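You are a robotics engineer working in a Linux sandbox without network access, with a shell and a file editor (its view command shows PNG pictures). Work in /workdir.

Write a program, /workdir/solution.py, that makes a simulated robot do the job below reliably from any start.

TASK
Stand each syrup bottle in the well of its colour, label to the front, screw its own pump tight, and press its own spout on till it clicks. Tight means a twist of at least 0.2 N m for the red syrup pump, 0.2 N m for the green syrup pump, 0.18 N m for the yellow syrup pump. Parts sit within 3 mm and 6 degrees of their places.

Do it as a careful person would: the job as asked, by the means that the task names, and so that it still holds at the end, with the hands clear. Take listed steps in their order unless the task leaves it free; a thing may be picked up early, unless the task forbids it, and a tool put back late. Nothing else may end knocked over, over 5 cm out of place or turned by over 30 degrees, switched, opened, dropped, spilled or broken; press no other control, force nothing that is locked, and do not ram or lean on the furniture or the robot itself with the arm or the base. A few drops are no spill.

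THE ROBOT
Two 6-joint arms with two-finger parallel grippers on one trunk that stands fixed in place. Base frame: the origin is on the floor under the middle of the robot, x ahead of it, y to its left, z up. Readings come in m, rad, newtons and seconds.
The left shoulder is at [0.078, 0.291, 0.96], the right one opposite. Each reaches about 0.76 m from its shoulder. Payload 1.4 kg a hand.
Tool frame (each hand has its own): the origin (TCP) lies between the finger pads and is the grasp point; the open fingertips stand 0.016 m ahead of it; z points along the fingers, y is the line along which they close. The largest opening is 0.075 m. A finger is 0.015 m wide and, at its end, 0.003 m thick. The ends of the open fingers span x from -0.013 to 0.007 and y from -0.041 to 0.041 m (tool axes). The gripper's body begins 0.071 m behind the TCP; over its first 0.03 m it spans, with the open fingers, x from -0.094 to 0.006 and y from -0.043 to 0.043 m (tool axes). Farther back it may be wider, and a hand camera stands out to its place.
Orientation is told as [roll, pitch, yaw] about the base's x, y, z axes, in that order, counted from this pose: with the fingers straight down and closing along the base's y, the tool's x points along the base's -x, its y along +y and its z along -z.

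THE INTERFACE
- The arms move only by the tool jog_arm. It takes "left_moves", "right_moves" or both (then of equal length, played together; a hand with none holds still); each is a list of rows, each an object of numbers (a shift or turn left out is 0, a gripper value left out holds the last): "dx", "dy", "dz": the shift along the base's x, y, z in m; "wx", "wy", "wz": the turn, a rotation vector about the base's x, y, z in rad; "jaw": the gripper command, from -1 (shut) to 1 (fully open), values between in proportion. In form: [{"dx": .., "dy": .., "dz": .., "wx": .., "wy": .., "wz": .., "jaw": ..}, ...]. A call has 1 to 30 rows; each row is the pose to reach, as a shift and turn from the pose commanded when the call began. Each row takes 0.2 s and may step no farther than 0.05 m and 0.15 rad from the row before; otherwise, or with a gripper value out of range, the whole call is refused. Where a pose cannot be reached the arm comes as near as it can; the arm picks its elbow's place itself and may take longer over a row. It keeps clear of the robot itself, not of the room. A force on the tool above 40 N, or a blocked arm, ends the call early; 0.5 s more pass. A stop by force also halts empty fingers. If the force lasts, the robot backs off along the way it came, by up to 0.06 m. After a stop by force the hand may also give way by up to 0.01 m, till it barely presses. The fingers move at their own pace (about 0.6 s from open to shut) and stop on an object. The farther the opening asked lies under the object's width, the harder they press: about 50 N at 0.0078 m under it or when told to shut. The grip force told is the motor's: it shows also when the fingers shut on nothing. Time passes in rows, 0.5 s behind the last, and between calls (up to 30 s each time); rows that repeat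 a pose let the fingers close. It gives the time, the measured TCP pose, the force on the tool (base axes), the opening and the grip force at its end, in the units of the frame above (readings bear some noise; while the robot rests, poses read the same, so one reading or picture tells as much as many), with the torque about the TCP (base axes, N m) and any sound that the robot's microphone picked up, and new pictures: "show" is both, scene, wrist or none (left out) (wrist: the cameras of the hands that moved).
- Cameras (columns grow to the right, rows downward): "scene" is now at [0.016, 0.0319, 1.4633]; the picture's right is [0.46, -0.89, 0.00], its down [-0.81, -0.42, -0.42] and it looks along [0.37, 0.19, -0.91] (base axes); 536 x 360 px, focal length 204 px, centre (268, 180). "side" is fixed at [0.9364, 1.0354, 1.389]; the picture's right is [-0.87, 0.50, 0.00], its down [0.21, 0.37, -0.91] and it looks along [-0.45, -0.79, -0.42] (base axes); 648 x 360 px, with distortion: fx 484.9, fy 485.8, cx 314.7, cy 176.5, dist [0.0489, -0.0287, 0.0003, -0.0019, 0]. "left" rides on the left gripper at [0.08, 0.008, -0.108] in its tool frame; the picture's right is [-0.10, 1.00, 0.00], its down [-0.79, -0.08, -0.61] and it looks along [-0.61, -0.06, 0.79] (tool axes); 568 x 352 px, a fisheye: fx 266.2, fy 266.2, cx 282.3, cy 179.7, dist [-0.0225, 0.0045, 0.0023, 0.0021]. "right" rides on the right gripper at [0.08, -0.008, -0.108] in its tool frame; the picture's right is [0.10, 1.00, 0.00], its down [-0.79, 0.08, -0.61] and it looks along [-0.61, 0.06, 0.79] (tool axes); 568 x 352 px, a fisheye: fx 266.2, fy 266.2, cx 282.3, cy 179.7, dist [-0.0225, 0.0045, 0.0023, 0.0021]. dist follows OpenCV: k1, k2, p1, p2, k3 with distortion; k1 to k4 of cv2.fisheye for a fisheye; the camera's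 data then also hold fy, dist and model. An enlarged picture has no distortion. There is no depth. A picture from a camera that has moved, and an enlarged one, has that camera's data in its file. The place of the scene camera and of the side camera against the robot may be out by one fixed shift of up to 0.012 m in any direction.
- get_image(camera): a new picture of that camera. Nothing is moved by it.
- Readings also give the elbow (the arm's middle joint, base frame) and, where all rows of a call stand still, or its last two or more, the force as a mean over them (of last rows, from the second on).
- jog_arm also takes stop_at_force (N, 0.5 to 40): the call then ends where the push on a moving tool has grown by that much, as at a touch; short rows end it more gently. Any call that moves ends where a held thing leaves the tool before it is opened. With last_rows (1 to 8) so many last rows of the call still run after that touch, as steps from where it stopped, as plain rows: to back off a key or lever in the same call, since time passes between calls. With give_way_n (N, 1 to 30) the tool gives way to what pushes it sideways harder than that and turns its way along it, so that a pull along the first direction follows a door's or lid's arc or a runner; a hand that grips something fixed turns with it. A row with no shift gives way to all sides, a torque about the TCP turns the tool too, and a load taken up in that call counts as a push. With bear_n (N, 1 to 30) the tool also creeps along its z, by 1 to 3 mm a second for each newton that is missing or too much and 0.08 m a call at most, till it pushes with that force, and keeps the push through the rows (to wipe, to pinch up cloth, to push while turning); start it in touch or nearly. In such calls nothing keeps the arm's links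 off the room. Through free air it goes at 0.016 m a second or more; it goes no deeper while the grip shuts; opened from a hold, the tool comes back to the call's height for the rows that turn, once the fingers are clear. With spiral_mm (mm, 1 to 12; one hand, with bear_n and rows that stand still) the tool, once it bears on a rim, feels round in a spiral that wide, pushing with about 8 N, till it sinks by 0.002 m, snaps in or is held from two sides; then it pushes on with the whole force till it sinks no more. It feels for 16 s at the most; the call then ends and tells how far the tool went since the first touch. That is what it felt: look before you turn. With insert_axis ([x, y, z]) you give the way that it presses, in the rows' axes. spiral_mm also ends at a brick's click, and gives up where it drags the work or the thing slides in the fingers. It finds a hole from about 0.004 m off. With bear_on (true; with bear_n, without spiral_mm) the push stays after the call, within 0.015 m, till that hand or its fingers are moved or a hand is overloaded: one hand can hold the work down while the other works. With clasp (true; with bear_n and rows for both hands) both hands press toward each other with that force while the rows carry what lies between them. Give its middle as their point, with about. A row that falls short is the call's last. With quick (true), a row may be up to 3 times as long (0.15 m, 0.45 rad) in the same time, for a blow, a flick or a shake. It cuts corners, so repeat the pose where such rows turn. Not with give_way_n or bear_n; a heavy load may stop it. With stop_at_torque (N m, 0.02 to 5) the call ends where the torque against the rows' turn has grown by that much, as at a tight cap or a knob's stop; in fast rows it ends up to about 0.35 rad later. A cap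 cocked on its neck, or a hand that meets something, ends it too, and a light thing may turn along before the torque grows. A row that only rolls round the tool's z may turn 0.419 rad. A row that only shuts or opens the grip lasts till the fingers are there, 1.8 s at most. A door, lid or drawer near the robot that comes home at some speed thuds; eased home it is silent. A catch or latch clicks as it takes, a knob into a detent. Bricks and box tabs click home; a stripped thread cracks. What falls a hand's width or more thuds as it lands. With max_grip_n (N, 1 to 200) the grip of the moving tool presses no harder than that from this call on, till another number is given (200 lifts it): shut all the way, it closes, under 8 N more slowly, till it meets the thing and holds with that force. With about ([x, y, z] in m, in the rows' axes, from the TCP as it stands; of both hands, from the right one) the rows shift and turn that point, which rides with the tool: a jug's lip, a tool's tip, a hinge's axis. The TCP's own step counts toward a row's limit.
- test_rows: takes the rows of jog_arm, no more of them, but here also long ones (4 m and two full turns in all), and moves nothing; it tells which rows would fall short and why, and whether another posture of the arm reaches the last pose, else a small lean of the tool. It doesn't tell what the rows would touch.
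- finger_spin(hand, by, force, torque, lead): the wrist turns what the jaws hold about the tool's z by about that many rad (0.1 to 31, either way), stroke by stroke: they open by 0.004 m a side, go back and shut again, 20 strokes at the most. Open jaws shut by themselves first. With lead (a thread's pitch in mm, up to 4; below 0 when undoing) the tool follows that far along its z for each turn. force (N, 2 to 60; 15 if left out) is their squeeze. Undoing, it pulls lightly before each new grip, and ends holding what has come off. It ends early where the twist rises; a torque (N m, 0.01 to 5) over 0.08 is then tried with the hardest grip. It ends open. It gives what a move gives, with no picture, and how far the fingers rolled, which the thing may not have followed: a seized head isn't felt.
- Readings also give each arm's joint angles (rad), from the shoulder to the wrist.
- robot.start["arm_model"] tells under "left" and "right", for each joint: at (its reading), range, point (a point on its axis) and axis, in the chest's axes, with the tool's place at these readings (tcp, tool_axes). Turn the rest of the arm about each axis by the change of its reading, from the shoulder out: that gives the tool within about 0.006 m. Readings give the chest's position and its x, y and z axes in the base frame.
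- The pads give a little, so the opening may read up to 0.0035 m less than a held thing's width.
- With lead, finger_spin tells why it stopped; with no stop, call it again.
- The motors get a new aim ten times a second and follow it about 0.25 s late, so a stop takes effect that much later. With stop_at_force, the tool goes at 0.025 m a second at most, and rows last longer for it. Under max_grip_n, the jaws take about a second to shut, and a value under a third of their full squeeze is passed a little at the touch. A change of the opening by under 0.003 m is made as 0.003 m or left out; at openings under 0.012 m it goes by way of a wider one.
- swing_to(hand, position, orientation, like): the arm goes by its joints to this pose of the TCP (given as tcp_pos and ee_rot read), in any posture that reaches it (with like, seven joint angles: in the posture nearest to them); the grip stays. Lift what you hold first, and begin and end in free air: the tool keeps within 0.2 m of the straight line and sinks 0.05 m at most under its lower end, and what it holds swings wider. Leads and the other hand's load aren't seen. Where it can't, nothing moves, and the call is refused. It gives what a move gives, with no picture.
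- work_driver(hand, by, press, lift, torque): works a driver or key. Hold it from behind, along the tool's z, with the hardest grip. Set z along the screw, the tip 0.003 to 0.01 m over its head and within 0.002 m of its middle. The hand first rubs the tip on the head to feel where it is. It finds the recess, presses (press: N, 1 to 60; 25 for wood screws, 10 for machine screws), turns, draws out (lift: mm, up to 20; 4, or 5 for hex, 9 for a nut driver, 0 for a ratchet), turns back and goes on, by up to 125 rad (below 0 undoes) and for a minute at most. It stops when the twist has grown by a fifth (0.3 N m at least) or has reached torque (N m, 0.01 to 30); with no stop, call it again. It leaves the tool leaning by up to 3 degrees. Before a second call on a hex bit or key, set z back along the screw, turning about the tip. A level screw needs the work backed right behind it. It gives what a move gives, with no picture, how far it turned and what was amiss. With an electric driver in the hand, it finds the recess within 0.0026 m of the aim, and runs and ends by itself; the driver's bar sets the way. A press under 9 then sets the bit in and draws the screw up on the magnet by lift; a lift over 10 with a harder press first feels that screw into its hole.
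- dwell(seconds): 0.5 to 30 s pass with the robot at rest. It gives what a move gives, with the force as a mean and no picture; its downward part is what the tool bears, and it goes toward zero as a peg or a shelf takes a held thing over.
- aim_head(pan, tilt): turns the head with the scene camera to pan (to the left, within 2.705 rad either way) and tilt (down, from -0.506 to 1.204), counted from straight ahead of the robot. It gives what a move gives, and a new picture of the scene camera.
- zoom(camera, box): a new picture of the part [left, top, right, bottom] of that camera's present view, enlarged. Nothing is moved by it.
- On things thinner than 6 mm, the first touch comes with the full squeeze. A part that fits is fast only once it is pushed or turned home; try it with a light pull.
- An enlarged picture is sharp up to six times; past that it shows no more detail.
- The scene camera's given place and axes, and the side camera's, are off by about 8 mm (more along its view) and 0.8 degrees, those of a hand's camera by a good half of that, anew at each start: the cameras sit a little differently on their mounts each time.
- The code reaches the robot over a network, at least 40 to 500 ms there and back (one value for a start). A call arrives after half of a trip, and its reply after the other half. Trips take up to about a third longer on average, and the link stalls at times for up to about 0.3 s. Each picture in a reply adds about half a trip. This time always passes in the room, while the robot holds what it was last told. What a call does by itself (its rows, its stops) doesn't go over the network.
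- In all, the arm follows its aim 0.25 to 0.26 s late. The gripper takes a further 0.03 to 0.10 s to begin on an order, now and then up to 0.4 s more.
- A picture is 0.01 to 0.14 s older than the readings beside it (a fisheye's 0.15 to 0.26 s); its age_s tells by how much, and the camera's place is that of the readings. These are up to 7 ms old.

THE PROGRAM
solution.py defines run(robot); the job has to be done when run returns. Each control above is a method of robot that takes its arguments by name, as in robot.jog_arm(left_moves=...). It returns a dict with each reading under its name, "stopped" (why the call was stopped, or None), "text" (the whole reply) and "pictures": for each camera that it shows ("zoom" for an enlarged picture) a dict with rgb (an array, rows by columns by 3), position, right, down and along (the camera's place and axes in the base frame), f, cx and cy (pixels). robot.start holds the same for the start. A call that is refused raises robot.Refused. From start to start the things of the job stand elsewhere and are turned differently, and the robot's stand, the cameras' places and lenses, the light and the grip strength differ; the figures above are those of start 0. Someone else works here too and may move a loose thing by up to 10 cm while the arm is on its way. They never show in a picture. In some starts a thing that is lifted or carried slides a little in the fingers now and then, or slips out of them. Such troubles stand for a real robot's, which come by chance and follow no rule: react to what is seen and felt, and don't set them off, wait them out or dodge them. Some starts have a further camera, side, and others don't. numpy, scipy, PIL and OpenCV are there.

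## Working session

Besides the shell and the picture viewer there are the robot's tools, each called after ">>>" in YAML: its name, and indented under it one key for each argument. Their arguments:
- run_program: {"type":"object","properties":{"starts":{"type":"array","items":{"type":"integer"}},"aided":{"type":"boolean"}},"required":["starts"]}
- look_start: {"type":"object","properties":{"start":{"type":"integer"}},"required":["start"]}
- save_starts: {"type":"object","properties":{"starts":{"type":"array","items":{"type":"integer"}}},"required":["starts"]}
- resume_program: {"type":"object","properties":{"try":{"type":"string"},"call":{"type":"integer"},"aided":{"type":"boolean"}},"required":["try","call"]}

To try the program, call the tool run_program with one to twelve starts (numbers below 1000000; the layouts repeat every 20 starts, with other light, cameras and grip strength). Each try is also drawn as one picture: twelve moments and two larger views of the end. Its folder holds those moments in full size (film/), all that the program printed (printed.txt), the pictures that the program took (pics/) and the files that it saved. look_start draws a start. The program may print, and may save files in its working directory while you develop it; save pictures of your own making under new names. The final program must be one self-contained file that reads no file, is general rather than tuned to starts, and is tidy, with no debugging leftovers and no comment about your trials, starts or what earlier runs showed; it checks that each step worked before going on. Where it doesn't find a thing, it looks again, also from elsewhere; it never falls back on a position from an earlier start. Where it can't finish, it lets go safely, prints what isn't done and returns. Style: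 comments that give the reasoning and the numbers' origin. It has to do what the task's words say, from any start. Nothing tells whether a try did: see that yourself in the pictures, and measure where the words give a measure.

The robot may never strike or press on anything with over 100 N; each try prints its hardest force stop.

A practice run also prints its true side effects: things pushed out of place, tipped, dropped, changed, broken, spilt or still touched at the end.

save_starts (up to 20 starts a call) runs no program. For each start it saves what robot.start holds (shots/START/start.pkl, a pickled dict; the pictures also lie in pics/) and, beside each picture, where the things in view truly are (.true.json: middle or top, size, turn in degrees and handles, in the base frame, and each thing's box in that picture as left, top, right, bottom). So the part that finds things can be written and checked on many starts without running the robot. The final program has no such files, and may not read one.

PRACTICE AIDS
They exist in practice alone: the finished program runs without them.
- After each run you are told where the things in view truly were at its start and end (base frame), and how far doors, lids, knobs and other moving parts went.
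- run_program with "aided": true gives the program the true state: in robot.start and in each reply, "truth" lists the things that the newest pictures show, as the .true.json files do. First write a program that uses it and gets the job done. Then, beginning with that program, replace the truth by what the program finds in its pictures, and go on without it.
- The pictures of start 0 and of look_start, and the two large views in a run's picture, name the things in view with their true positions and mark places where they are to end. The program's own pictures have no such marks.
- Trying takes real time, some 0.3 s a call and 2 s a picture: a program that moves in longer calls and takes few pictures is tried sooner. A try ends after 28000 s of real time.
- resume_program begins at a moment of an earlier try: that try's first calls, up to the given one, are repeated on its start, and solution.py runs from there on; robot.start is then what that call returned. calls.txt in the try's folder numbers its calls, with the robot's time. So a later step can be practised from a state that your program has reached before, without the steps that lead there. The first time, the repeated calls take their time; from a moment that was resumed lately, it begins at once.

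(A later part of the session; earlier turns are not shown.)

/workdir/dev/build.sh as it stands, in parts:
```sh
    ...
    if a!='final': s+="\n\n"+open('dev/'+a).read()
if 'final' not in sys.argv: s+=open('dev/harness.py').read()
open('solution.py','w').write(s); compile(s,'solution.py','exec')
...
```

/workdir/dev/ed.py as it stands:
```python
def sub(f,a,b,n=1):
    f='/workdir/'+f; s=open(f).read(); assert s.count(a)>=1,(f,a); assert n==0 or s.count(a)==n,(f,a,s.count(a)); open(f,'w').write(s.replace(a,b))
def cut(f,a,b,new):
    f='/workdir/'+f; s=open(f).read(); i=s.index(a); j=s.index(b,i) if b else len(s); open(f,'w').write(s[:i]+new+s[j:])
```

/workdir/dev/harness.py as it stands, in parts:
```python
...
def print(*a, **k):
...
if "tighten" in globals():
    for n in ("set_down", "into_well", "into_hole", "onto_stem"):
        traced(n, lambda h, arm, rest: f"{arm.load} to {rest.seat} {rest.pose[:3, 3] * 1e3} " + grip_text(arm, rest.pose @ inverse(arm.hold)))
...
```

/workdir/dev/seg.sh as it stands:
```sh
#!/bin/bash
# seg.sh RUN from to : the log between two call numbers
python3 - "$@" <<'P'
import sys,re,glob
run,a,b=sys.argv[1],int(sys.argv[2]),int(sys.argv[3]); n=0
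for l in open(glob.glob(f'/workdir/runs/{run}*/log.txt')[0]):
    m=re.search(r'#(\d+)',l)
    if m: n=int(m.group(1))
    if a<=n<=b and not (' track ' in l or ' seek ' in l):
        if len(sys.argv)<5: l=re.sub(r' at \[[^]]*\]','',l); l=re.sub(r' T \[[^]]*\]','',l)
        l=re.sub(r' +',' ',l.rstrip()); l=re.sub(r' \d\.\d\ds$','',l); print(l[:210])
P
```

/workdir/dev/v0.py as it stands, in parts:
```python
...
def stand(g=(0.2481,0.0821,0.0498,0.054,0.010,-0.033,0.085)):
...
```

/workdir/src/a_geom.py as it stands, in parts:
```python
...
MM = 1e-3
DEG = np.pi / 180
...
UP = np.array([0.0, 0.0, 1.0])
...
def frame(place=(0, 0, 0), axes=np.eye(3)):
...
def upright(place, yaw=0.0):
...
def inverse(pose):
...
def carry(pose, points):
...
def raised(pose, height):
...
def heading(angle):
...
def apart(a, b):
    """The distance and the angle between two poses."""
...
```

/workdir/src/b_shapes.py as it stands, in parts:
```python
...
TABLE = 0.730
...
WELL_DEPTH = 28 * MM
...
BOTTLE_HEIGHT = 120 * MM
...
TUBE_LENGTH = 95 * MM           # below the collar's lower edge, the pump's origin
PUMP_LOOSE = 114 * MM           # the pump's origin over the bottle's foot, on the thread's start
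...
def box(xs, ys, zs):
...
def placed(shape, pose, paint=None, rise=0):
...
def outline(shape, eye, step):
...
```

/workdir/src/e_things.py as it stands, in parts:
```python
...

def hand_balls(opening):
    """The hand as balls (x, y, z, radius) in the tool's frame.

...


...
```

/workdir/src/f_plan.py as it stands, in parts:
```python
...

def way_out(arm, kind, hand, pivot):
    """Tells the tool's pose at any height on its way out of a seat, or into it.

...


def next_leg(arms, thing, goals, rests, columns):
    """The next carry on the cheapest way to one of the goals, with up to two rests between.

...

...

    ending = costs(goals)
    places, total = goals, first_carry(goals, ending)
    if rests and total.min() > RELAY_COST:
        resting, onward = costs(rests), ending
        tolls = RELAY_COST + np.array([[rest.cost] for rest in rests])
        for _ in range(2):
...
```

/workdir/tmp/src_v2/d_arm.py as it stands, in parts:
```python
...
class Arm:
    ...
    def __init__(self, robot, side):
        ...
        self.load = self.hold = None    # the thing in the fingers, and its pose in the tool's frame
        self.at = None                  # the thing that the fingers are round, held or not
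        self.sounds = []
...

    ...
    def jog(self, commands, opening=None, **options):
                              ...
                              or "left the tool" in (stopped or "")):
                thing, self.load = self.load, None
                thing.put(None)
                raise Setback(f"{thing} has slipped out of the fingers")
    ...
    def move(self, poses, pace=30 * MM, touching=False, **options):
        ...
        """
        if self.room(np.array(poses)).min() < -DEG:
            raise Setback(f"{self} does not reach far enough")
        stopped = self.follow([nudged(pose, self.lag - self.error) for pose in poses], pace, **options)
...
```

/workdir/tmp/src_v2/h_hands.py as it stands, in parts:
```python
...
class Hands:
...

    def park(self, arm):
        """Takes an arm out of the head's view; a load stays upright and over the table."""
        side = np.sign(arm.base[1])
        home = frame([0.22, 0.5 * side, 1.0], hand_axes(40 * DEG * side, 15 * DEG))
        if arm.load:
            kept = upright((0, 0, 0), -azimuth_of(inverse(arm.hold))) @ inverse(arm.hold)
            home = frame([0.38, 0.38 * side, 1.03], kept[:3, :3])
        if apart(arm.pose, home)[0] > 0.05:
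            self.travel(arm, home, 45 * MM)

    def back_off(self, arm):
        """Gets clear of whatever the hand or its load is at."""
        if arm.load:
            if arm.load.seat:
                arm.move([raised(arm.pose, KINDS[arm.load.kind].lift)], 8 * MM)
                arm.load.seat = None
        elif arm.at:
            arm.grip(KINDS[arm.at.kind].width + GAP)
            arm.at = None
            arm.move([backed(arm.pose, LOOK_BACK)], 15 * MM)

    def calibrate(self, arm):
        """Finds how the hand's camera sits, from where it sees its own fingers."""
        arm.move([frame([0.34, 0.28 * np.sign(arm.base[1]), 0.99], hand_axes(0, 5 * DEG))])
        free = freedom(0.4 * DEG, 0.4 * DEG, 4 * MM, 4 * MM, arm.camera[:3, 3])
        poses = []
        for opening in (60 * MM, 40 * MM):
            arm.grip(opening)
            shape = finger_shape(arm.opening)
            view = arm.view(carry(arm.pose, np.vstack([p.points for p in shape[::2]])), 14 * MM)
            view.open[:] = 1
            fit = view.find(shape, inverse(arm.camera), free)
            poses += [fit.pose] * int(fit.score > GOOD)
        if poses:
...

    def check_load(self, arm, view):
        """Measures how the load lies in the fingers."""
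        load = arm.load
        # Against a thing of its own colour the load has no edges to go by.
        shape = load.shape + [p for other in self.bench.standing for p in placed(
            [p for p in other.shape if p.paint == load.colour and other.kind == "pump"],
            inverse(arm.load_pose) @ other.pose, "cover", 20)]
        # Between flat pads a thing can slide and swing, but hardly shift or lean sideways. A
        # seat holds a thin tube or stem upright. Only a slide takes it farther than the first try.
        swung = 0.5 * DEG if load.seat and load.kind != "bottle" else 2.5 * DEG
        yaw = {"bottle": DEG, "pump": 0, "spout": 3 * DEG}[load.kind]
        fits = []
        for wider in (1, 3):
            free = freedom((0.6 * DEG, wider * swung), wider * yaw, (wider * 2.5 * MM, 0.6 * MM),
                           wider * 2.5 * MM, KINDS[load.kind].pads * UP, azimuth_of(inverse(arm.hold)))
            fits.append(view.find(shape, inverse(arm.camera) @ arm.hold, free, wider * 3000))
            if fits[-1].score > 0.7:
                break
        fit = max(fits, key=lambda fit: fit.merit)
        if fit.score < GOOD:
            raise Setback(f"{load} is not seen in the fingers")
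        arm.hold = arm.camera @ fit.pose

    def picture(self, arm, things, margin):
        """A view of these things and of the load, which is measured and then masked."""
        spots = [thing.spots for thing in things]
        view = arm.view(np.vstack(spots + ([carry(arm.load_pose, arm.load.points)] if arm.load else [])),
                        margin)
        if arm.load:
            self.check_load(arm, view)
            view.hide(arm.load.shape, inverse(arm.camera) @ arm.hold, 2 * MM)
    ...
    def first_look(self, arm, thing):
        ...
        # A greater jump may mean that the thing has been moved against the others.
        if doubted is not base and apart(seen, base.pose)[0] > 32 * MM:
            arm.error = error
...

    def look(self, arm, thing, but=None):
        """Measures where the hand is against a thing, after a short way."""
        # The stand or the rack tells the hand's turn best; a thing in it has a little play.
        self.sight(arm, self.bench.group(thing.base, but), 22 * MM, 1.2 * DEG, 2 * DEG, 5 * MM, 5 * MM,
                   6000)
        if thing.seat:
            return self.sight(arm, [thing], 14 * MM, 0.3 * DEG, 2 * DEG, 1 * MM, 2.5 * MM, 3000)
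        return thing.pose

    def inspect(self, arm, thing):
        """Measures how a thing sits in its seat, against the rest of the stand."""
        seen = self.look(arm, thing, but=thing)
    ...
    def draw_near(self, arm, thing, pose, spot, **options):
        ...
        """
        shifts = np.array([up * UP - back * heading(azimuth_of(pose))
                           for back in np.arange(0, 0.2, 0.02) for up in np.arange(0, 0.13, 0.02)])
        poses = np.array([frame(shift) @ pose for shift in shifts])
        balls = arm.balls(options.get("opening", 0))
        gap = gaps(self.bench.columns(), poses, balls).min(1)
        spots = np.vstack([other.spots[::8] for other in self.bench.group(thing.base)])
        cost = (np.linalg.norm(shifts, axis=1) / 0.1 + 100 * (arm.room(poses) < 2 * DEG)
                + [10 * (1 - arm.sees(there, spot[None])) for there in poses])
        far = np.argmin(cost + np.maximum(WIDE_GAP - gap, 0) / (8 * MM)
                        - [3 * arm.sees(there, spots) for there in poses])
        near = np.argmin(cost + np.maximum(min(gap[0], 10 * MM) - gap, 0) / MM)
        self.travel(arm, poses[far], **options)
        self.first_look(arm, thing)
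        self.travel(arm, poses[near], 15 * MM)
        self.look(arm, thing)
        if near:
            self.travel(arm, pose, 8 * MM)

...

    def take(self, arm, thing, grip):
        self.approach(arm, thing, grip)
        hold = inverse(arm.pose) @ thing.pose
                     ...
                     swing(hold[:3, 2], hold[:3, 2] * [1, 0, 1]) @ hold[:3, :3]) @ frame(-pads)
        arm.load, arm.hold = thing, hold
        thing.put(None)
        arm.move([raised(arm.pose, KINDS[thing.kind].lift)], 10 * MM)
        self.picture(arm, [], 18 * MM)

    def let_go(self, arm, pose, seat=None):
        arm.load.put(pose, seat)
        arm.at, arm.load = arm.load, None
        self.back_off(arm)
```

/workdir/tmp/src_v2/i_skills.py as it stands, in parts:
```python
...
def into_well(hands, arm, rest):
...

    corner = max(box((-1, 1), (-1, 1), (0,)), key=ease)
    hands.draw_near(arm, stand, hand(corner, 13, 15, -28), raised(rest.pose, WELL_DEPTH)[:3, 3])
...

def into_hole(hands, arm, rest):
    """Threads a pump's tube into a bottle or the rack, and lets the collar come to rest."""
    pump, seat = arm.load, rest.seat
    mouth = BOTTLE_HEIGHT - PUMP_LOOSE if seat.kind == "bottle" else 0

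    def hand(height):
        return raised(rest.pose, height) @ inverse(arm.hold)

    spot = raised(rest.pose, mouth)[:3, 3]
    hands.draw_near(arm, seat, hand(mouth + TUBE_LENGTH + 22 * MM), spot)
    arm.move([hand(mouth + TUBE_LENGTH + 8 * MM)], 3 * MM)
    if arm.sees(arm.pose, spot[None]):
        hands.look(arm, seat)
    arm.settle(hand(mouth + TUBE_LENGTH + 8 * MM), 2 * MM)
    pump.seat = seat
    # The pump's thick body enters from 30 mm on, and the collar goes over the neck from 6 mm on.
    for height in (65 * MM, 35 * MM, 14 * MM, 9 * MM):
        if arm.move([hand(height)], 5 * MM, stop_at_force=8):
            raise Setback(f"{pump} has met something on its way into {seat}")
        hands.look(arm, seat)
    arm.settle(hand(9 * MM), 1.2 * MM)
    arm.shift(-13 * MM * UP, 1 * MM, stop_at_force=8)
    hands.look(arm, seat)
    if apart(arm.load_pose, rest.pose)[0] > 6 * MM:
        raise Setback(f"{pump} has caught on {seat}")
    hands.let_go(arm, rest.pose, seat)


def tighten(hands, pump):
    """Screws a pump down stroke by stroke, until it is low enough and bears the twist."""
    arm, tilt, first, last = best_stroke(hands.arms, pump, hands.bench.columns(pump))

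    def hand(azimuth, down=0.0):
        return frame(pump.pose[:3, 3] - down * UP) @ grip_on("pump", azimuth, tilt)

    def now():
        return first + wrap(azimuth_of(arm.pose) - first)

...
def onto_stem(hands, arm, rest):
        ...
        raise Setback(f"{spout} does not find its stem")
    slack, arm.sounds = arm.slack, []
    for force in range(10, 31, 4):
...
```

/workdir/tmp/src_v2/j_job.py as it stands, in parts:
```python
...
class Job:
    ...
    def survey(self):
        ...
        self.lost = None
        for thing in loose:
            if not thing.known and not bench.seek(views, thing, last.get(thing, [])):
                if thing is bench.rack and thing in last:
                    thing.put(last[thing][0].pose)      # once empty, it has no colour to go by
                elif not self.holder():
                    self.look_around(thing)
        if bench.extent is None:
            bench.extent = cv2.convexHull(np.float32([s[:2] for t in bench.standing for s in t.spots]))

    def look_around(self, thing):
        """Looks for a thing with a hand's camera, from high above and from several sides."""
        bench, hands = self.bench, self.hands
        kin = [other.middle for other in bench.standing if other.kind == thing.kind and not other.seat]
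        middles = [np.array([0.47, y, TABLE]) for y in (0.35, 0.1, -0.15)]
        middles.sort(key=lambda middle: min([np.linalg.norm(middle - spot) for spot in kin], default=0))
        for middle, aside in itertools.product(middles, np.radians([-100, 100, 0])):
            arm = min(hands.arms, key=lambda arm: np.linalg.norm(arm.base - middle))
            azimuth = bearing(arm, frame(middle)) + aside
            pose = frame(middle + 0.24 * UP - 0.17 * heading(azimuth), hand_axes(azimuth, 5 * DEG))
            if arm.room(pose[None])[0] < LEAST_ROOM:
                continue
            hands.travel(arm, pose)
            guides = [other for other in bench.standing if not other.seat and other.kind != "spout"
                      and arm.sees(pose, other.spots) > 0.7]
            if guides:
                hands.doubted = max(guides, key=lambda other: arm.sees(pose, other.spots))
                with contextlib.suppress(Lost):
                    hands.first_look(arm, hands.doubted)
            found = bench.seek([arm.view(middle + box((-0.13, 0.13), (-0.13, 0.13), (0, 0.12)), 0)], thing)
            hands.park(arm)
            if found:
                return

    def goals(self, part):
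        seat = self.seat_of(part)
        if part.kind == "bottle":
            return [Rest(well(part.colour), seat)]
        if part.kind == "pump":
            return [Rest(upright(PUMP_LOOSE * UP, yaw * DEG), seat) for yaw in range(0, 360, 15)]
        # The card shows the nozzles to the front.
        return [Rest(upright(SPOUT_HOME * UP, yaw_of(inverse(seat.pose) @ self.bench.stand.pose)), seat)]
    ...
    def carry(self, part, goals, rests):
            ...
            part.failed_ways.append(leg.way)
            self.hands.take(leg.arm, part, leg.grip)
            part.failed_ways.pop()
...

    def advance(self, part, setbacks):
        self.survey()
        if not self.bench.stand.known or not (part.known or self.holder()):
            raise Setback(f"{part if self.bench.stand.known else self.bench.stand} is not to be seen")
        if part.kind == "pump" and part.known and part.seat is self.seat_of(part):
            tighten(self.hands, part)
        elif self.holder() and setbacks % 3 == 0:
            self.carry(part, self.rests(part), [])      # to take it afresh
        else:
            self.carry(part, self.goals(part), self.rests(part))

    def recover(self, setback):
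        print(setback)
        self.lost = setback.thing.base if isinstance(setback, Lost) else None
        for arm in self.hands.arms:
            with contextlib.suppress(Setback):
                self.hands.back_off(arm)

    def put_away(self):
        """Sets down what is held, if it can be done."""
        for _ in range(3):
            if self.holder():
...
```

```bash
cd /workdir; dev/seg.sh 034_start40 417 483 | cut -c1-200 | head -70
```

```text
 fit344 #417 check_load the yellow pump f520 score 0.96 shown 0.80 m 0.78 d [ 0.12 0.04 -0.49] [ 0.35 0.47 -0. ]
STEP into_hole #417 the yellow pump to the yellow bottle [375.9 78.72 853. ] right az 40 tilt 34
 #418 t746 r n15 to [-110.08 245.31 47.59] [ 1.42 1.42 40.11] w32.9 F [-1.3, -0.8, -1.0]
 fit345 #419 check_load the yellow pump f490 score 0.67 shown 0.79 m 0.78 d [-0.34 -0.04 -0.16] [-0.17 -0.17 0. ]
 fit346 #419 check_load the yellow pump f490 score 0.67 shown 0.79 m 0.77 d [-0.4 -0.05 -0.18] [-0.17 -0.16 0. ]
 fit347 #419 first_look the stand f490 score 0.97 shown 0.58 m 0.89 d [12.6 2.04 3.2 ] [ 0.34 -1.2 0.14]
 #420 t750 r n9 to [ 37.22 21.41 -20.4 ] [-0.98 -0.82 0.55] w32.9 F [-1.8, -2.0, 0.1]
 fit348 #421 check_load the yellow pump f519 score 0.71 shown 0.80 m 0.77 d [0.09 0.02 0.07] [0.04 0.16 0. ]
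 fit349 #421 look the stand f519 score 1.00 shown 0.57 m 0.92 d [0.99 0.2 0.75] [ 0.08 0.23 -0.09]
 fit350 #422 check_load the yellow pump f530 score 0.71 shown 0.81 m 0.81 d [0.12 0.02 0.06] [-0.02 0.05 0. ]
 fit351 #422 look the yellow bottle f530 score 0.90 shown 0.47 m 0.82 d [0.12 0.12 0.07] [-0.02 0.06 -0.03]
 #423 t753 r n8 to [ 3.72 0.61 -11.88] [ 0.51 -0.41 -0.33] w32.9 F [0.3, 0.3, 1.0]
 fit352 #424 check_load the yellow pump f515 score 0.71 shown 0.80 m 0.81 d [-0.1 -0.01 -0.05] [-0.01 -0.04 -0. ]
 fit353 #424 look the stand f515 score 1.00 shown 0.57 m 0.91 d [-0.05 -0.35 -0.17] [ 0.03 -0.16 -0.02]
 fit354 #425 check_load the yellow pump f529 score 0.71 shown 0.81 m 0.78 d [ 0.1 -0.01 0.04] [0.01 0.01 0. ]
 fit355 #425 look the yellow bottle f529 score 0.89 shown 0.47 m 0.79 d [0.12 0.18 0.19] [-0.02 0.05 0.16]
OFF the yellow pump [ -0.82 3.52 111.57] [-0.17 0.27 0.22] F [0.3 0.3 1. ]
 #426 t756 r n7 to [ 0.5 -2.5 -1.82] [0. 0. 0.] w32.9 F [0.3, 0.1, 0.9]
 #427 t758 r n6 to [-0.86 -0. 1.81] [0. 0. 0.] w32.9 F [-0.1, -1.3, -0.7]
 #428 t760 r n5 to [-0.65 -1.12 0.97] [0. 0. 0.] w32.9 F [0.7, 0.8, -0.4]
 #429 t761 r n5 to [-0.44 -1.19 0.83] [0. 0. 0.] w32.9 F [0.6, 2.5, 0.9]
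 #430 t764 r n13 to [ 1.42 2.85 -47. ] [ 0.13 -0.15 -0.11] {'stop_at_force': 8} w32.9 F [0.2, -0.2, 0.2]
 fit356 #431 check_load the yellow pump f512 score 0.82 shown 0.70 m 0.84 d [0.1 0.04 0.02] [ 0.04 -0.35 0. ]
 fit357 #431 look the stand f512 score 0.91 shown 0.62 m 0.88 d [-1.18 -0.42 -0.52] [ 0. -0.05 -0.04]
 fit358 #432 check_load the yellow pump f524 score 0.84 shown 0.70 m 0.86 d [0.13 0.02 0.04] [ 0.03 -0.14 -0. ]
 fit359 #432 look the yellow bottle f524 score 0.81 shown 0.76 m 0.71 d [ 0.13 0.42 -0.26] [ 0.01 0.07 -0.16]
OFF the yellow pump [ 0.3 1.05 67.11] [-0.52 0.58 0.26] F [ 0.2 -0.2 0.2]
 #433 t768 r n10 to [ -0.92 -0.01 -31.39] [ 0.51 -0.47 -0.23] {'stop_at_force': 8} w32.9 F [0.0, 0.3, 0.3]
 fit360 #434 check_load the yellow pump f504 score 0.74 shown 0.70 m 0.84 d [-0.05 -0.04 -0.02] [-0.01 -0.15 -0. ]
 fit361 #434 look the stand f504 score 0.94 shown 0.64 m 0.90 d [ 0.3 -0.47 1.22] [ 0.21 -0.09 0.04]
 fit362 #435 check_load the yellow pump f519 score 0.78 shown 0.70 m 0.81 d [0.07 0. 0.01] [ 0.05 -0.02 0. ]
 fit363 #435 look the yellow bottle f519 score 0.76 shown 0.94 m 0.66 d [-0.49 0.61 -0.4 ] [ 0.04 0.02 -0.09]
OFF the yellow pump [ 0.1 0.75 34.9 ] [-0.12 0.32 0.26] F [0. 0.3 0.3]
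 #436 t772 r n8 to [ -0.9 0.36 -20.03] [ 0.18 -0.28 -0.12] {'stop_at_force': 8} w32.9 F [0.4, 0.8, 1.9]
 fit364 #437 check_load the yellow pump f487 score 0.80 shown 0.70 m 0.81 d [-0.06 -0.05 -0.01] [-0.11 0. -0. ]
 fit365 #437 look the stand f487 score 0.92 shown 0.65 m 0.91 d [-2.38 -1.2 -0.53] [-0.07 -0.19 0.33]
 fit366 #438 check_load the yellow pump f518 score 0.77 shown 0.70 m 0.80 d [0.03 0.02 0.01] [ 0.01 0.06 -0. ]
 fit367 #438 look the yellow bottle f518 score 0.73 shown 0.83 m 0.67 d [0.1 0.7 0.09] [ 0.05 0.01 -0.16]
OFF the yellow pump [ 0.23 1.09 15.25] [0.49 0.02 0.28] F [0.4 0.8 1.9]
 #439 t775 r n5 to [-1.19 0.47 -5.51] [-0.44 -0.04 -0.18] {'stop_at_force': 8} w32.9 F [-1.9, -1.6, 0.4]
 fit368 #440 check_load the yellow pump f473 score 0.86 shown 0.70 m 0.86 d [-0.1 -0.01 0. ] [-0.06 0.12 0. ]
 fit369 #440 look the stand f473 score 0.95 shown 0.69 m 0.93 d [ 0.4 -0.66 0.12] [-0.05 0.01 0.08]
 fit370 #441 check_load the yellow pump f518 score 0.85 shown 0.70 m 0.87 d [0.12 0.03 0.03] [-0.03 0.01 0. ]
 fit371 #441 look the yellow bottle f518 score 0.66 shown 0.70 m 0.62 d [-0.07 -0.42 -0.64] [-0.02 -0.01 -0.07]
OFF the yellow pump [-0.07 0.82 8.37] [0.01 0.02 0.17] F [-1.9 -1.6 0.4]
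 #442 t778 r n17 to [ 0. 0. -13.] [0. 0. 0.] {'stop_at_force': 8} w32.9 F [0.1, -1.6, 4.1] stopped in row 10 (right hand): the force on the tool changed by as much as was asked; the commanded pose now
 fit372 #443 check_load the yellow pump f472 score 0.83 shown 0.70 m 0.83 d [-0.19 0. -0.05] [ 0.1 -0.02 -0. ]
 fit373 #443 look the stand f472 score 0.96 shown 0.68 m 0.93 d [-0.27 0.4 0.61] [-0.01 -0.01 0.12]
 fit374 #444 check_load the yellow pump f516 score 0.80 shown 0.69 m 0.83 d [ 0.01 0.01 -0.02] [ 0.03 -0. 0. ]
 fit375 #444 look the yellow bottle f516 score 0.67 shown 0.69 m 0.62 d [-0.15 -0.36 -0.6 ] [-0.02 0.04 -0.21]
OFF the yellow pump [1.15 2.98 6.71] [ 0.15 -0.66 0.29] F [ 0.1 -1.6 4.1]
SAID the yellow pump has caught on the yellow bottle
 #445 t784 r n18 to [ -0.4 1.14 118.82] [0.05 0.03 0.04] w32.9 F [-0.2, -0.7, -0.2]
 #446 t788 r n17 to [ 5.95 -459.67 34.86] [ -0.57 -0.06 -40.51] w32.9 F [-1.8, 0.0, -1.6]
STEP into_hole #449 the yellow pump to the yellow bottle [375.89 78.75 853. ] right az 40 tilt 34
 #450 t794 r n21 to [-39.37 430.32 -16.94] [ 0.32 0.78 40.79] w32.9 F [-1.1, -1.2, -1.4]
 fit377 #451 check_load the yellow pump f490 score 0.66 shown 0.80 m 0.78 d [-0.24 -0.07 -0.11] [-0.1 0.01 -0. ]
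 fit378 #451 check_load the yellow pump f490 score 0.66 shown 0.80 m 0.78 d [-0.24 -0.07 -0.11] [-0.1 0. 0. ]
 fit379 #451 first_look the stand f490 score 0.99 shown 0.60 m 0.89 d [1.25 0.75 0. ] [-0.19 -0.11 0.09]
 #452 t798 r n9 to [ 33.55 23.83 -17.63] [-0.32 0.01 -0.46] w32.9 F [-0.7, -1.2, -0.8]
 fit380 #453 check_load the yellow pump f517 score 0.68 shown 0.80 m 0.81 d [-0.12 0.04 -0.03] [-0.01 0.3 -0. ]
 fit381 #453 check_load the yellow pump f517 score 0.68 shown 0.80 m 0.81 d [-0.15 0.04 -0.04] [-0.01 0.3 -0. ]
 fit382 #453 look the stand f517 score 0.99 shown 0.60 m 0.91 d [1.24 0.21 0.57] [ 0.06 0.16 -0.08]
 fit383 #454 check_load the yellow pump f530 score 0.69 shown 0.80 m 0.83 d [ 0.08 -0.01 0.05] [-0.01 0.04 -0. ]
 fit384 #454 check_load the yellow pump f530 score 0.68 shown 0.80 m 0.82 d [0.08 0. 0.05] [-0.01 0.02 0. ]
 fit385 #454 look the yellow bottle f530 score 0.92 shown 0.47 m 0.84 d [ 0.14 0.19 -0.06] [-0.03 0.07 0.06]
 #455 t802 r n8 to [ 3.57 2.03 -12.52] [0.23 0.12 0.33] w32.9 F [-0.4, -0.9, 0.0]
 fit386 #456 check_load the yellow pump f515 score 0.69 shown 0.80 m 0.79 d [ 0.01 0.01 -0.06] [ 0.01 -0.2 0. ]
 fit387 #456 check_load the yellow pump f515 score 0.69 shown 0.80 m 0.79 d [ 0.01 0. -0.04] [ 0.02 -0.13 -0. ]
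 fit388 #456 look the stand f515 score 0.99 shown 0.58 m 0.91 d [-0.26 -0.17 -0.35] [-0.02 0.02 -0.04]
```

```bash
cd /workdir; for r in 033_start43 034_start54 034_start59; do grep -E "OFF the .* spout|snap|SEEN the .* spout" runs/$r/log.txt | cut -c1-60,100-260 | sed 's/  */ /g' | tail -9; echo; done; cat dev/t10.py
```

```text
OFF the green spout [ 0.24 -0.14 1.05] [ 0.11 0.23 -0.49] 
 #744 t1489 l n9 to [-3.58 2.86 -6.08] [0.85 1.07 0.08] a2, 17.5] T [0.06, 0.09, 0.03] {'heard': 'snap'}
SEEN the green spout [ 0.09 -0.18 34.27] yaw -0.5
OFF the yellow spout [ 1.55 0.53 27.78] [-0.15 0.21 -0.27]
OFF the yellow spout [ 0.9 -0.27 19.81] [-0.18 0.2 -0.27]
OFF the yellow spout [ 0.15 0.13 12.35] [-0.13 0.29 -0.22]
OFF the yellow spout [ 0.44 -0.31 1.21] [ 0.01 0.33 -0.28]
 #807 t1612 l n9 to [-3.35 3.53 -6.15] [1.03 0.98 0.03] a3, 19.6] T [0.12, 0.04, 0.0] {'heard': 'snap'}
SEEN the yellow spout [ 0.42 -0.09 34.16] yaw 0.1

OFF the green spout [0.45 0.21 1.31] [0.64 0.04 0.43] F [-1.
 #789 t1777 l n8 to [-4.17 0.43 -4.91] [ 0.08 1.19 -0.1 ] 1.2, 18.6] T [-0.13, 0.05, 0.03] {'heard': 'snap'}
SEEN the green spout [ 0.08 -0.34 34.18] yaw 0.7
OFF the yellow spout [-2.88 1.53 26.67] [ 0.13 0.61 -0.1 ]
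OFF the yellow spout [-0.28 0.11 20.25] [ 0.06 0.67 -0.21]
OFF the yellow spout [ 0.19 -0.44 11.83] [ 0.13 0.7 -0.75]
OFF the yellow spout [ 0.25 -0.55 1.24] [-0.35 0.01 -0.56]
 #845 t1892 l n9 to [-4.83 2.67 -6.51] [0.75 1.35 0.06] a0, 17.1] T [0.05, 0.1, 0.12] {'heard': 'snap'}
SEEN the yellow spout [-0.27 -0.95 34.09] yaw -0.6

OFF the green spout [ 0.5 -0.37 1.1 ] [0.37 0.66 0.19] F [
 #773 t1543 l n8 to [-3.75 1.89 -5.73] [ 0.56 1.12 -0. ] 2.1, 18.1] T [0.07, -0.01, 0.02] {'heard': 'snap'}
SEEN the green spout [-0.26 0.16 34.42] yaw 0.1
OFF the yellow spout [-1.23 2.02 24.57] [ 0.95 0.2 -0.36]
OFF the yellow spout [-0.05 0.98 23.74] [ 0.71 -0.16 -0.23]
OFF the yellow spout [ 0.84 -1.11 14.41] [ 0.53 -0.29 -0.35]
OFF the yellow spout [ 0.29 -0.69 1.12] [ 0.01 -0.64 -0.23]
 #860 t1712 l n8 to [-3.58 2.81 -5.55] [0.8 1.02 0.05] a0, 17.8] T [0.03, 0.09, 0.01] {'heard': 'snap'}
SEEN the yellow spout [-0.4 0.01 34.36] yaw 0.4

from lib import *
from kin import truth
import sys
class R: pass
def mk(k,c,P):
    t=Thing(k,c); t.put(P); return t
def world(s):
    T=truth(s); th={}
    for n,t in T.items():
        c=n.split()[0]; P=true_pose(t)
        if 'stand' in n: th['stand']=mk('stand',None,P)
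        elif 'tray' in n: continue
        elif 'bottle' in n: th['bottle',c]=mk('bottle',c,P)
        elif 'spout' in n: th['spout',c]=mk('spout',c,P@frame([0.0145,0,0]))
        else: th['pump',c]=mk('pump',c,P)
    d=th['pump','red'].pose[:3,3]-th['pump','green'].pose[:3,3]
    th['rack']=mk('rack',None,upright(th['pump','yellow'].pose[:3,3],np.arctan2(d[1],d[0])))
    for c in COLOURS: th['pump',c].put(th['pump',c].pose,th['rack'])
    return th
if __name__=='__main__':
  for s in range(20):
    r=R(); r.start=pickle.load(open(f'../shots/{s}/start.pkl','rb')); arms=[Arm(r,'left'),Arm(r,'right')]
    try: th=world(s); [th[k,c] for k in KINDS for c in COLOURS]
    except KeyError as e: print(s,'missing',e); continue
    out=[];t0=time.time(); rack=th['rack']
    for kind in KINDS:
        todo=sorted(COLOURS,key=lambda c:-np.linalg.norm((th['stand'].pose@well(c))[:2,3]-[0.06,-0.3 if kind=='pump' else 0])); n=0
        while todo:
            c=todo.pop(0); n+=1
            t=th[kind,c]
            cols=[k for o in th.values() if o is not t for k in o.columns()]
            if kind=='bottle': goals=[Rest(well(c),th['stand'])]
            if kind=='pump': goals=[Rest(upright(0.110*UP,y*DEG),th['bottle',c]) for y in range(0,360,15)]
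            if kind=='spout': goals=[Rest(upright(SPOUT_HOME*UP,yaw_of(inverse(th['pump',c].pose)@th['stand'].pose)),th['pump',c])]
            if kind=='pump': rests=[Rest(h@upright((0,0,0),y*DEG),rack) for y in range(0,360,15) for h in holes() if all(apart(th['pump',o].pose,rack.pose@h)[0]>0.02 for o in COLOURS if o!=c)]
            else:
                sp=np.array([frame([x,y,0.73]) for x in np.arange(0.34,0.56,0.04) for y in np.arange(-0.2,0.45,0.04)])
                sp=sp[gaps(cols,sp,np.zeros((1,4))).min(1)>0.045]
                rests=[Rest(p@upright((0,0,0),y*DEG),None) for p in sp for y in range(0,360,30)]
            txt=''
            for k in range(4):
                try: leg=next_leg(arms,t,goals,rests,cols)
                except Setback as e:
                    if n<6: txt+='later'; todo.append(c)
                    else: txt+='FAIL'; t.put(goals[0].pose,goals[0].seat)
                    break
                txt+=leg.arm.side[0].upper()+'%d'%round(np.arccos(min(1,-leg.grip[2,2]))/DEG)
                if kind=='pump':
                    K=KINDS[kind]; txt+='[%d,%d]'%tuple(K.sways[lifting(leg.arm,(P@leg.grip)[None],K).argmin()] for P in (t.pose,leg.rest.pose))
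                t.put(leg.rest.pose,leg.rest.seat)
                if any(leg.rest is g for g in goals):
                    if kind=='pump':
                        a,ti,a0,a1=best_stroke(arms,t,cols); txt+='(%s%d,%d)'%(a.side[0],round(ti/DEG),round((a0-a1)/DEG))
                    break
            out.append(c[0]+':'+txt)
        out.append('|')
    print(s,' '.join(out),'%.1fs'%(time.time()-t0),flush=True)
```

```bash
cd /workdir/dev; cat > /tmp/e1.py <<'P'
from ed import *
# ---- planner: the way out is told for the load
cut('src/f_plan.py','def way_out(','def next_leg(','''def way_out(arm, pose, pivot):
    """Tells the load's pose at any height on its way out of a seat, or into it.

    An arm can't lift a pump straight up by its tube's length from a far place. Once the thick
    body is out, the pump may lean, as long as the tube passes through the middle of the hole.
    """
    kind = KINDS[arm.load.kind]
    sway = kind.sways[lifting(arm, (pose @ inverse(arm.hold))[None], kind).argmin()] * DEG
    return lambda height: drawn_out(arm, pose, pivot, height,
                                    sway * ramp(height, STRAIGHT, 100 * MM))


''')
sub('src/f_plan.py','''    ending = costs(goals)
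''','''    ending = costs(goals)
    if thing.kind == "bottle":
        # Bare glass gives too faint an outline to tell a slide by, so the camera should face the label.
        ending += np.tile([(azimuth != 0) * RELAY_COST for azimuth, _ in ways], len(arms))
''')
sub('src/d_arm.py','''        self.at = None  ''','''        self.way = None                 # the load's way out of its seat, unless that is straight up
        self.at = None  ''')
sub('src/d_arm.py','''                thing, self.load = self.load, None
''','''                thing, self.load, self.way = self.load, None, None
''')
sub('src/d_arm.py','''        if self.room(np.array(poses)).min() < -DEG:
''','''        if not touching and self.room(np.array(poses)).min() < -DEG:
''')
# ---- hands
cut('src/h_hands.py','    def park(','    def calibrate(','''    def park(self, arm):
        """Takes an arm out of the head's view; a load stays upright and low over the table."""
        side = np.sign(arm.base[1])
        homes = np.array([frame([0.22, 0.5 * side, 1.0], hand_axes(40 * DEG * side, 15 * DEG))])
        if arm.load:
            kept = upright((0, 0, 0), -azimuth_of(inverse(arm.hold))) @ inverse(arm.hold)
            homes = np.array([frame([0.38, 0.33 * side, z], kept[:3, :3])
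                              for z in np.arange(0.88, 1.04, 0.025)])
        gap = gaps(self.bench.columns(), homes, arm.balls(0)).min(1, initial=1)
        home = homes[np.minimum(gap, WIDE_GAP).argmax()]
        if apart(arm.pose, home)[0] > 0.05:
            self.travel(arm, home, 45 * MM)

    def lift(self, arm):
        """Draws the load clear of its seat."""
        start = arm.load_pose
        way = arm.way or (lambda height: raised(start, height))
        poses = [way(height) for height in np.linspace(0, KINDS[arm.load.kind].lift, 7)]
        poses = [pose for pose in poses[:-1] if pose[2, 3] > start[2, 3]] + poses[-1:]
        arm.move([pose @ inverse(arm.hold) for pose in poses], 10 * MM, touching=True)
        arm.load.seat = arm.way = None

    def back_off(self, arm):
        """Gets clear of whatever the hand or its load is at."""
        if arm.load:
            if arm.load.seat:
                self.lift(arm)
        elif arm.at:
            arm.grip(KINDS[arm.at.kind].width + GAP)
            arm.at = None
            arm.move([backed(arm.pose, LOOK_BACK)], 15 * MM, touching=True)

''')
cut('src/h_hands.py','    def check_load(','    def picture(','''    def check_load(self, arm, view):
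        """Measures how the load lies in the fingers."""
        load, expected = arm.load, inverse(arm.camera) @ arm.hold
        azimuth = azimuth_of(inverse(arm.hold))
        # Against a thing of its own colour the load has no edges to go by.
        shape = load.shape + [p for other in self.bench.standing for p in placed(
            [p for p in other.shape if p.paint == load.colour and other.kind == "pump"],
            inverse(arm.load_pose) @ other.pose, "cover", 20)]

        def fit(pose, swung, slid):
            """Between flat pads a thing can slide and swing, but hardly shift or lean sideways."""
            yaw = {"bottle": DEG, "pump": 0, "spout": 3 * DEG}[load.kind]
            return view.find(shape, pose, freedom((0.6 * DEG, swung), yaw, (slid, 0.6 * MM), slid,
                                                  KINDS[load.kind].pads * UP, azimuth))

        # A seat holds a thin tube or stem upright. Bare glass is too faint to be given much rein.
        swung = 0.5 * DEG if load.seat and load.kind != "bottle" else 2.5 * DEG
        bare = load.kind == "bottle" and abs(azimuth) > 45 * DEG
        best = fit(expected, 0.7 * DEG, 1 * MM) if bare else fit(expected, swung, 2.5 * MM)
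        if best.score < 0.75:
            slid = max((fit(expected @ frame(z * MM * UP), 2 * swung, 3.5 * MM)
                        for z in (-14, -7, 0, 7)), key=lambda other: other.merit)
            # Among so many more poses, one may fit a little better by chance.
            if slid.merit > best.merit + 0.05 * (1 + bare):
                best = slid
        if best.score < (GOOD / 2 if bare else GOOD):
            raise Setback(f"{load} is not seen in the fingers")
        arm.hold = arm.camera @ best.pose

''')
sub('src/h_hands.py','> 32 * MM:','> 45 * MM:')
cut('src/h_hands.py','    def look(','    def inspect(','''    def look(self, arm, thing, but=None):
        """Measures where the hand is against a thing, after a short way."""
        # The stand or the rack tells the hand's turn best; a thing in it has a little play.
        group = self.bench.group(thing.base, but)
        if not thing.seat or arm.sees(arm.pose, spots_of(group)) > 0.15:
            self.sight(arm, group, 22 * MM, 1.2 * DEG, 2 * DEG, 5 * MM, 5 * MM, 6000)
        if thing.seat:
            return self.sight(arm, [thing], 14 * MM, 0.3 * DEG, 2 * DEG, 1 * MM, 2.5 * MM, 3000)
        return thing.pose

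''')
cut('src/h_hands.py','        shifts = np.array([up * UP','        self.travel(arm, poses[far]','''        shifts = np.array([up * UP - back * heading(azimuth_of(pose))
                           for back in np.arange(0, 0.2, 0.02) for up in np.arange(-0.06, 0.13, 0.02)
                           if back > -up - 0.01])
        poses = np.array([frame(shift) @ pose for shift in shifts])
        length = np.linalg.norm(shifts, axis=1)
        gap = gaps(self.bench.columns(), poses, arm.balls(options.get("opening", 0))).min(1)
        spots = spots_of(self.bench.group(thing.base))
        share = np.array([arm.sees(there, spots) for there in poses])
        cost = (length / 0.1 + 100 * (arm.room(poses) < 2 * DEG)
                + [10 * (1 - arm.sees(there, spot[None])) for there in poses])
        far = np.argmin(cost + np.maximum(WIDE_GAP - gap, 0) / (8 * MM) - 3 * share
                        + 20 * np.maximum(0.4 - share, 0))
        near = np.argmin(cost + np.maximum(min(gap[length.argmin()], 10 * MM) - gap, 0) / MM
                         + 20 * np.maximum(0.25 - share, 0))
''')
sub('src/h_hands.py','''        if near:
''','''        if length[near] > MM:
''')
sub('src/h_hands.py','''        arm.move([raised(arm.pose, KINDS[thing.kind].lift)], 10 * MM)
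        self.picture''','''        arm.way = way_out(arm, arm.load_pose, arm.load_pose[:3, 3])
        self.lift(arm)
        self.picture''')
sub('src/h_hands.py','arm.at, arm.load = arm.load, None','arm.at, arm.load, arm.way = arm.load, None, None')
sub('src/h_hands.py','''        spots = [thing.spots for thing in things]
        view = arm.view(np.vstack(spots + ([carry(arm.load_pose, arm.load.points)] if arm.load else [])),
                        margin)
''','''        spots = [thing.spots for thing in things]
        spots += [carry(arm.load_pose, arm.load.points)] if arm.load else []
        view = arm.view(np.vstack(spots), margin)
''')
sub('src/e_things.py','''def hand_balls(''','''def spots_of(things):
    """Points that are spread evenly over these things' outlines, as seen from above the robot."""
    return np.vstack([carry(thing.pose, outline(thing.shape, carry(inverse(thing.pose), 1.2 * UP),
                                                8 * MM)[0]) for thing in things])


def hand_balls(''')
P
python3 /tmp/e1.py; grep -n "columns()" ../src/*.py | head -20
```

```text
../src/g_bench.py:40:        return [column for thing in self.standing if thing is not but for column in thing.columns()]
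../src/g_bench.py:113:        free = gaps(self.columns(), poses, np.array([[0, 0, 24, 15]]) * MM).min(1, initial=1) > 0
../src/h_hands.py:24:        path = route(arm, goal, self.bench.columns(), arm.balls(options.get("opening", 0)))
../src/h_hands.py:147:        gap = gaps(self.bench.columns(), poses, balls).min(1)
../src/i_skills.py:46:        gap = gaps(hands.bench.columns(), poses, hand_balls(arm.opening)).min()Traceback (most recent call last):
  File "/tmp/e1.py", line 1, in <module>
    from ed import *
ModuleNotFoundError: No module named 'ed'
```

```bash
cd /workdir/dev; export PYTHONPATH=/workdir/dev; python3 /tmp/e1.py; cat > /tmp/e2.py <<'P'
from ed import *
cut('src/i_skills.py','    corner = max(box(','def into_hole(','''    corners = sorted(box((-1, 1), (-1, 1), (0,)), key=ease, reverse=True)
    corners = corners[:1] + [corner for corner in corners[1:] if ease(corner) > 0.3]
    hands.draw_near(arm, stand, hand(corners[0], 13, 15, -28), raised(rest.pose, WELL_DEPTH)[:3, 3])
    for corner in (corners * 3)[:3]:
        for station in ((13, 15, -22), (13, 15, -10), (13, 8.5, -3)):
            arm.move([hand(corner, *station)], 3 * MM)
            hands.look(arm, stand)
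        bottle.seat = stand
        # At 13 degrees, the two corners beside the lowest are in from a depth of 8 mm on.
        for stages in ([(13, 3.5, 1), (13, -4, 7)], [(13, -4, 13)], [(6, -4, 18)], [(0, 0, 24)],
                       [(0, 0, 33)]):
            if arm.move([hand(corner, *stage) for stage in stages], 1.5 * MM, True, stop_at_force=12):
                break
        hands.look(arm, stand)
        if arm.load_pose[2, 3] - rest.pose[2, 3] < 8 * MM:
            break
        hands.lift(arm)
    else:
        raise Setback(f"{bottle} has caught on its well")
    hands.let_go(arm, rest.pose, stand)
    hands.inspect(arm, bottle)
    if apart(bottle.pose, rest.pose)[0] > 3 * MM:
        raise Setback(f"{bottle} does not stand on the floor of its well")
    bottle.put(rest.pose, stand)
    bottle.fast = True


''')
cut('src/i_skills.py','def into_hole(','def tighten(','''def into_hole(hands, arm, rest):
    """Threads a pump's tube into a bottle or the rack, and lets the collar come to rest."""
    pump, seat = arm.load, rest.seat
    mouth = BOTTLE_HEIGHT - PUMP_LOOSE if seat.kind == "bottle" else 0
    spot = raised(rest.pose, mouth)[:3, 3]
    way = way_out(arm, rest.pose, spot)

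    def hand(height):
        return way(height) @ inverse(arm.hold)

    hands.draw_near(arm, seat, hand(mouth + TUBE_LENGTH + 22 * MM), spot)
    arm.move([hand(mouth + TUBE_LENGTH + 8 * MM)], 3 * MM)
    if arm.sees(arm.pose, spot[None]):
        hands.look(arm, seat)
    arm.settle(hand(mouth + TUBE_LENGTH + 8 * MM), 2.5 * MM)
    pump.seat, arm.way = seat, way
    # The pump's thick body enters from 30 mm on.
    for heights in ((85, 65), (50, 35), (20,)):
        if arm.move([hand(height * MM) for height in heights], 5 * MM, stop_at_force=8):
            raise Setback(f"{pump} has met something on its way into {seat}")
        hands.look(arm, seat)
    # The collar goes over the neck from 6 mm on, if it is within 2 mm of the middle.
    for _ in range(4):
        for height in (13 * MM, 8.5 * MM):
            arm.shift(way(height)[:3, 3] - arm.load_pose[:3, 3], 2 * MM)
            hands.look(arm, seat)
        arm.shift(0.5 * (rest.pose[:3, 3] - arm.load_pose[:3, 3]) * [1, 1, 0] - 13 * MM * UP,
                  1 * MM, stop_at_force=8)
        hands.look(arm, seat)
        if arm.load_pose[2, 3] - rest.pose[2, 3] < 3.5 * MM:
            return hands.let_go(arm, rest.pose, seat)
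        arm.move([hand(20 * MM)], 3 * MM)
        hands.look(arm, seat)
    raise Setback(f"{pump} has caught on {seat}")


''')
cut('src/i_skills.py','    slack, arm.sounds = arm.slack, []',None,'''    press_home(hands, arm, rest)


def press_home(hands, arm, rest):
    """Presses a spout, which sits about 1 mm high on its stem, until it clicks."""
    spout, slack, arm.sounds = arm.load, arm.slack, []
    for force in range(10, 35, 4):
        arm.push(slack, force)
        if "snap" in arm.sounds or arm.force[2] > 33:
            break
    # Without some push left, the hand would spring back and lift the bottle by the spout.
    arm.push(slack, 4)
    spout.fast = "snap" in arm.sounds
    hands.let_go(arm, rest.pose, rest.seat)
    hands.inspect(arm, spout)
    if not spout.fast:
        raise Setback(f"{spout} does not click")
    distance, angle = apart(spout.pose, rest.pose)
    if distance > 3 * MM or angle > 6 * DEG:
        print(f"{spout} has clicked, but seems {distance / MM:.0f} mm and {angle / DEG:.0f} degrees off")
''')
sub('src/h_hands.py','''    def take(self, arm, thing, grip):
        self.approach''','''    def take(self, arm, thing, grip):
        self.approach''')
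cut('src/h_hands.py','''        thing.put(None)
        arm.way = way_out''','    def let_go(','''        thing.put(None)

''')
sub('src/h_hands.py','''        arm.load, arm.hold = thing, hold
        thing.put(None)
''','''        arm.load, arm.hold = thing, hold
        thing.put(None)

    def pick_up(self, arm, thing, grip):
        self.take(arm, thing, grip)
        arm.way = way_out(arm, arm.load_pose, arm.load_pose[:3, 3])
        self.lift(arm)
        self.picture(arm, [], 18 * MM)
''')
sub('src/j_job.py','self.hands.take(leg.arm','self.hands.pick_up(leg.arm')
cut('src/j_job.py','    def advance(','    def recover(','''    def advance(self, part, setbacks):
        """Takes the next step with a part."""
        if self.lost or not self.holder():
            self.survey()
        if not self.bench.stand.known or not (part.known or self.holder()):
            raise Setback(f"{part if self.bench.stand.known else self.bench.stand} is not to be seen")
        seated = part.known and part.seat is self.seat_of(part)
        if seated and part.kind == "pump":
            tighten(self.hands, part)
        elif seated and part.kind == "spout":
            # It may have clicked unheard, so it is pressed again rather than lifted.
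            rest = Rest(part.local, part.seat)
            leg = next_leg(self.hands.arms, part, [rest], [], self.bench.columns(part))
            self.hands.take(leg.arm, part, leg.grip)
            press_home(self.hands, leg.arm, rest)
        elif self.holder() and setbacks % 2 == 0:
            self.carry(part, self.rests(part), [])      # to take it afresh
        else:
            self.carry(part, self.goals(part), self.rests(part))

''')
cut('src/j_job.py','        for thing in loose:\n            if not thing.known and not','    def goals(','''        for thing in loose:
            if not thing.known and not bench.seek(views, thing, last.get(thing, [])):
                if thing is bench.rack and thing in last:
                    thing.put(last[thing][0].pose)      # once empty, it has no colour to go by
        for thing in loose:
            if not thing.known and not self.holder():
                if not (thing.kind == "bottle" and self.seek_glass(views, thing)):
                    self.look_around(thing)
        if bench.extent is None:
            bench.extent = cv2.convexHull(np.float32([s[:2] for t in bench.standing for s in t.spots]))

    def hand_views(self, middle):
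        """Views of a place by the nearer hand's camera: from as far round either side as the arm
        reaches, and from straight ahead."""
        bench, hands = self.bench, self.hands
        arm = min(hands.arms, key=lambda arm: np.linalg.norm(arm.base - middle))
        for asides in (range(-100, -30, 10), range(100, 30, -10), (0,)):
            azimuths = bearing(arm, frame(middle)) + np.radians(asides)
            poses = np.array([frame(middle + 0.22 * UP - back * heading(azimuth), hand_axes(azimuth, 15 * DEG))
                              for azimuth in azimuths for back in (0.14, 0.08)])
            for pose in poses[arm.room(poses) > LEAST_ROOM][:1]:
                hands.travel(arm, pose)
                guides = [other for other in bench.standing if not other.seat and other.kind != "spout"
                          and arm.sees(pose, other.spots) > 0.7]
                if guides:
                    hands.doubted = max(guides, key=lambda other: arm.sees(pose, other.spots))
                    with contextlib.suppress(Lost):
                        hands.first_look(arm, hands.doubted)
                view = arm.view(middle + box((-0.13, 0.13), (-0.13, 0.13), (0, 0.12)), 0)
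                hands.park(arm)
                yield view

    def seek_glass(self, views, bottle):
        """Looks for a bottle that turns its label away from the head."""
        bench, bottle.plain = self.bench, True
        try:
            if bench.try_out(views, bottle, bench.glass_guesses(views, bottle), 5 * DEG, 5 * MM):
                bench.find_label([central(views, bottle.middle), *self.hand_views(bottle.pose[:3, 3])],
                                 bottle)
        finally:
            bottle.plain = False
        return bottle.known

    def look_around(self, thing):
        """Looks for a thing with the hands' cameras, beginning near the others of its kind."""
        kin = [other.middle for other in self.bench.standing if other.kind == thing.kind and not other.seat]
        middles = [np.array([0.47, y, TABLE]) for y in (0.35, 0.1, -0.15)]
        middles.sort(key=lambda middle: min([np.linalg.norm(middle - spot) for spot in kin], default=0))
        return any(self.bench.seek([view], thing) for middle in middles for view in self.hand_views(middle))

''')
sub('dev/harness.py','("set_down", "into_well", "into_hole", "onto_stem")','("set_down", "into_well", "into_hole", "onto_stem", "press_home")')
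P
python3 /tmp/e2.py; ./build.sh; sed -n '/def take/,/def let_go/p' ../src/h_hands.py; python3 t10.py 2>&1 | cut -c1-210
```

```text
    def take(self, arm, thing, grip):
        self.approach(arm, thing, grip)
        hold = inverse(arm.pose) @ thing.pose
        self.clasp(arm, thing)
        # The pads centre the thing and square it to themselves.
        pads = KINDS[thing.kind].pads * UP
        hold = frame(carry(hold, pads) * [1, 0, 1],
                     swing(hold[:3, 2], hold[:3, 2] * [1, 0, 1]) @ hold[:3, :3]) @ frame(-pads)
        arm.load, arm.hold = thing, hold
        thing.put(None)

    def pick_up(self, arm, thing, grip):
        self.take(arm, thing, grip)
        arm.way = way_out(arm, arm.load_pose, arm.load_pose[:3, 3])
        self.lift(arm)
        self.picture(arm, [], 18 * MM)

    def let_go(self, arm, pose, seat=None):
Traceback (most recent call last):
  File "/workdir/dev/t10.py", line 1, in <module>
    from lib import *
  File "/workdir/dev/lib.py", line 3, in <module>
    for _f in sorted(glob.glob('/workdir/src/[a-y]_*.py')): exec(compile(open(_f).read(),_f,'exec'))
                                                            ~~~~^^^^^^^^^^^^^^^^^^^^^^^^^^^^^^^^^^^^
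  File "/workdir/src/a_geom.py", line 5, in <module>
    import cv2
ModuleNotFoundError: No module named 'cv2'
```

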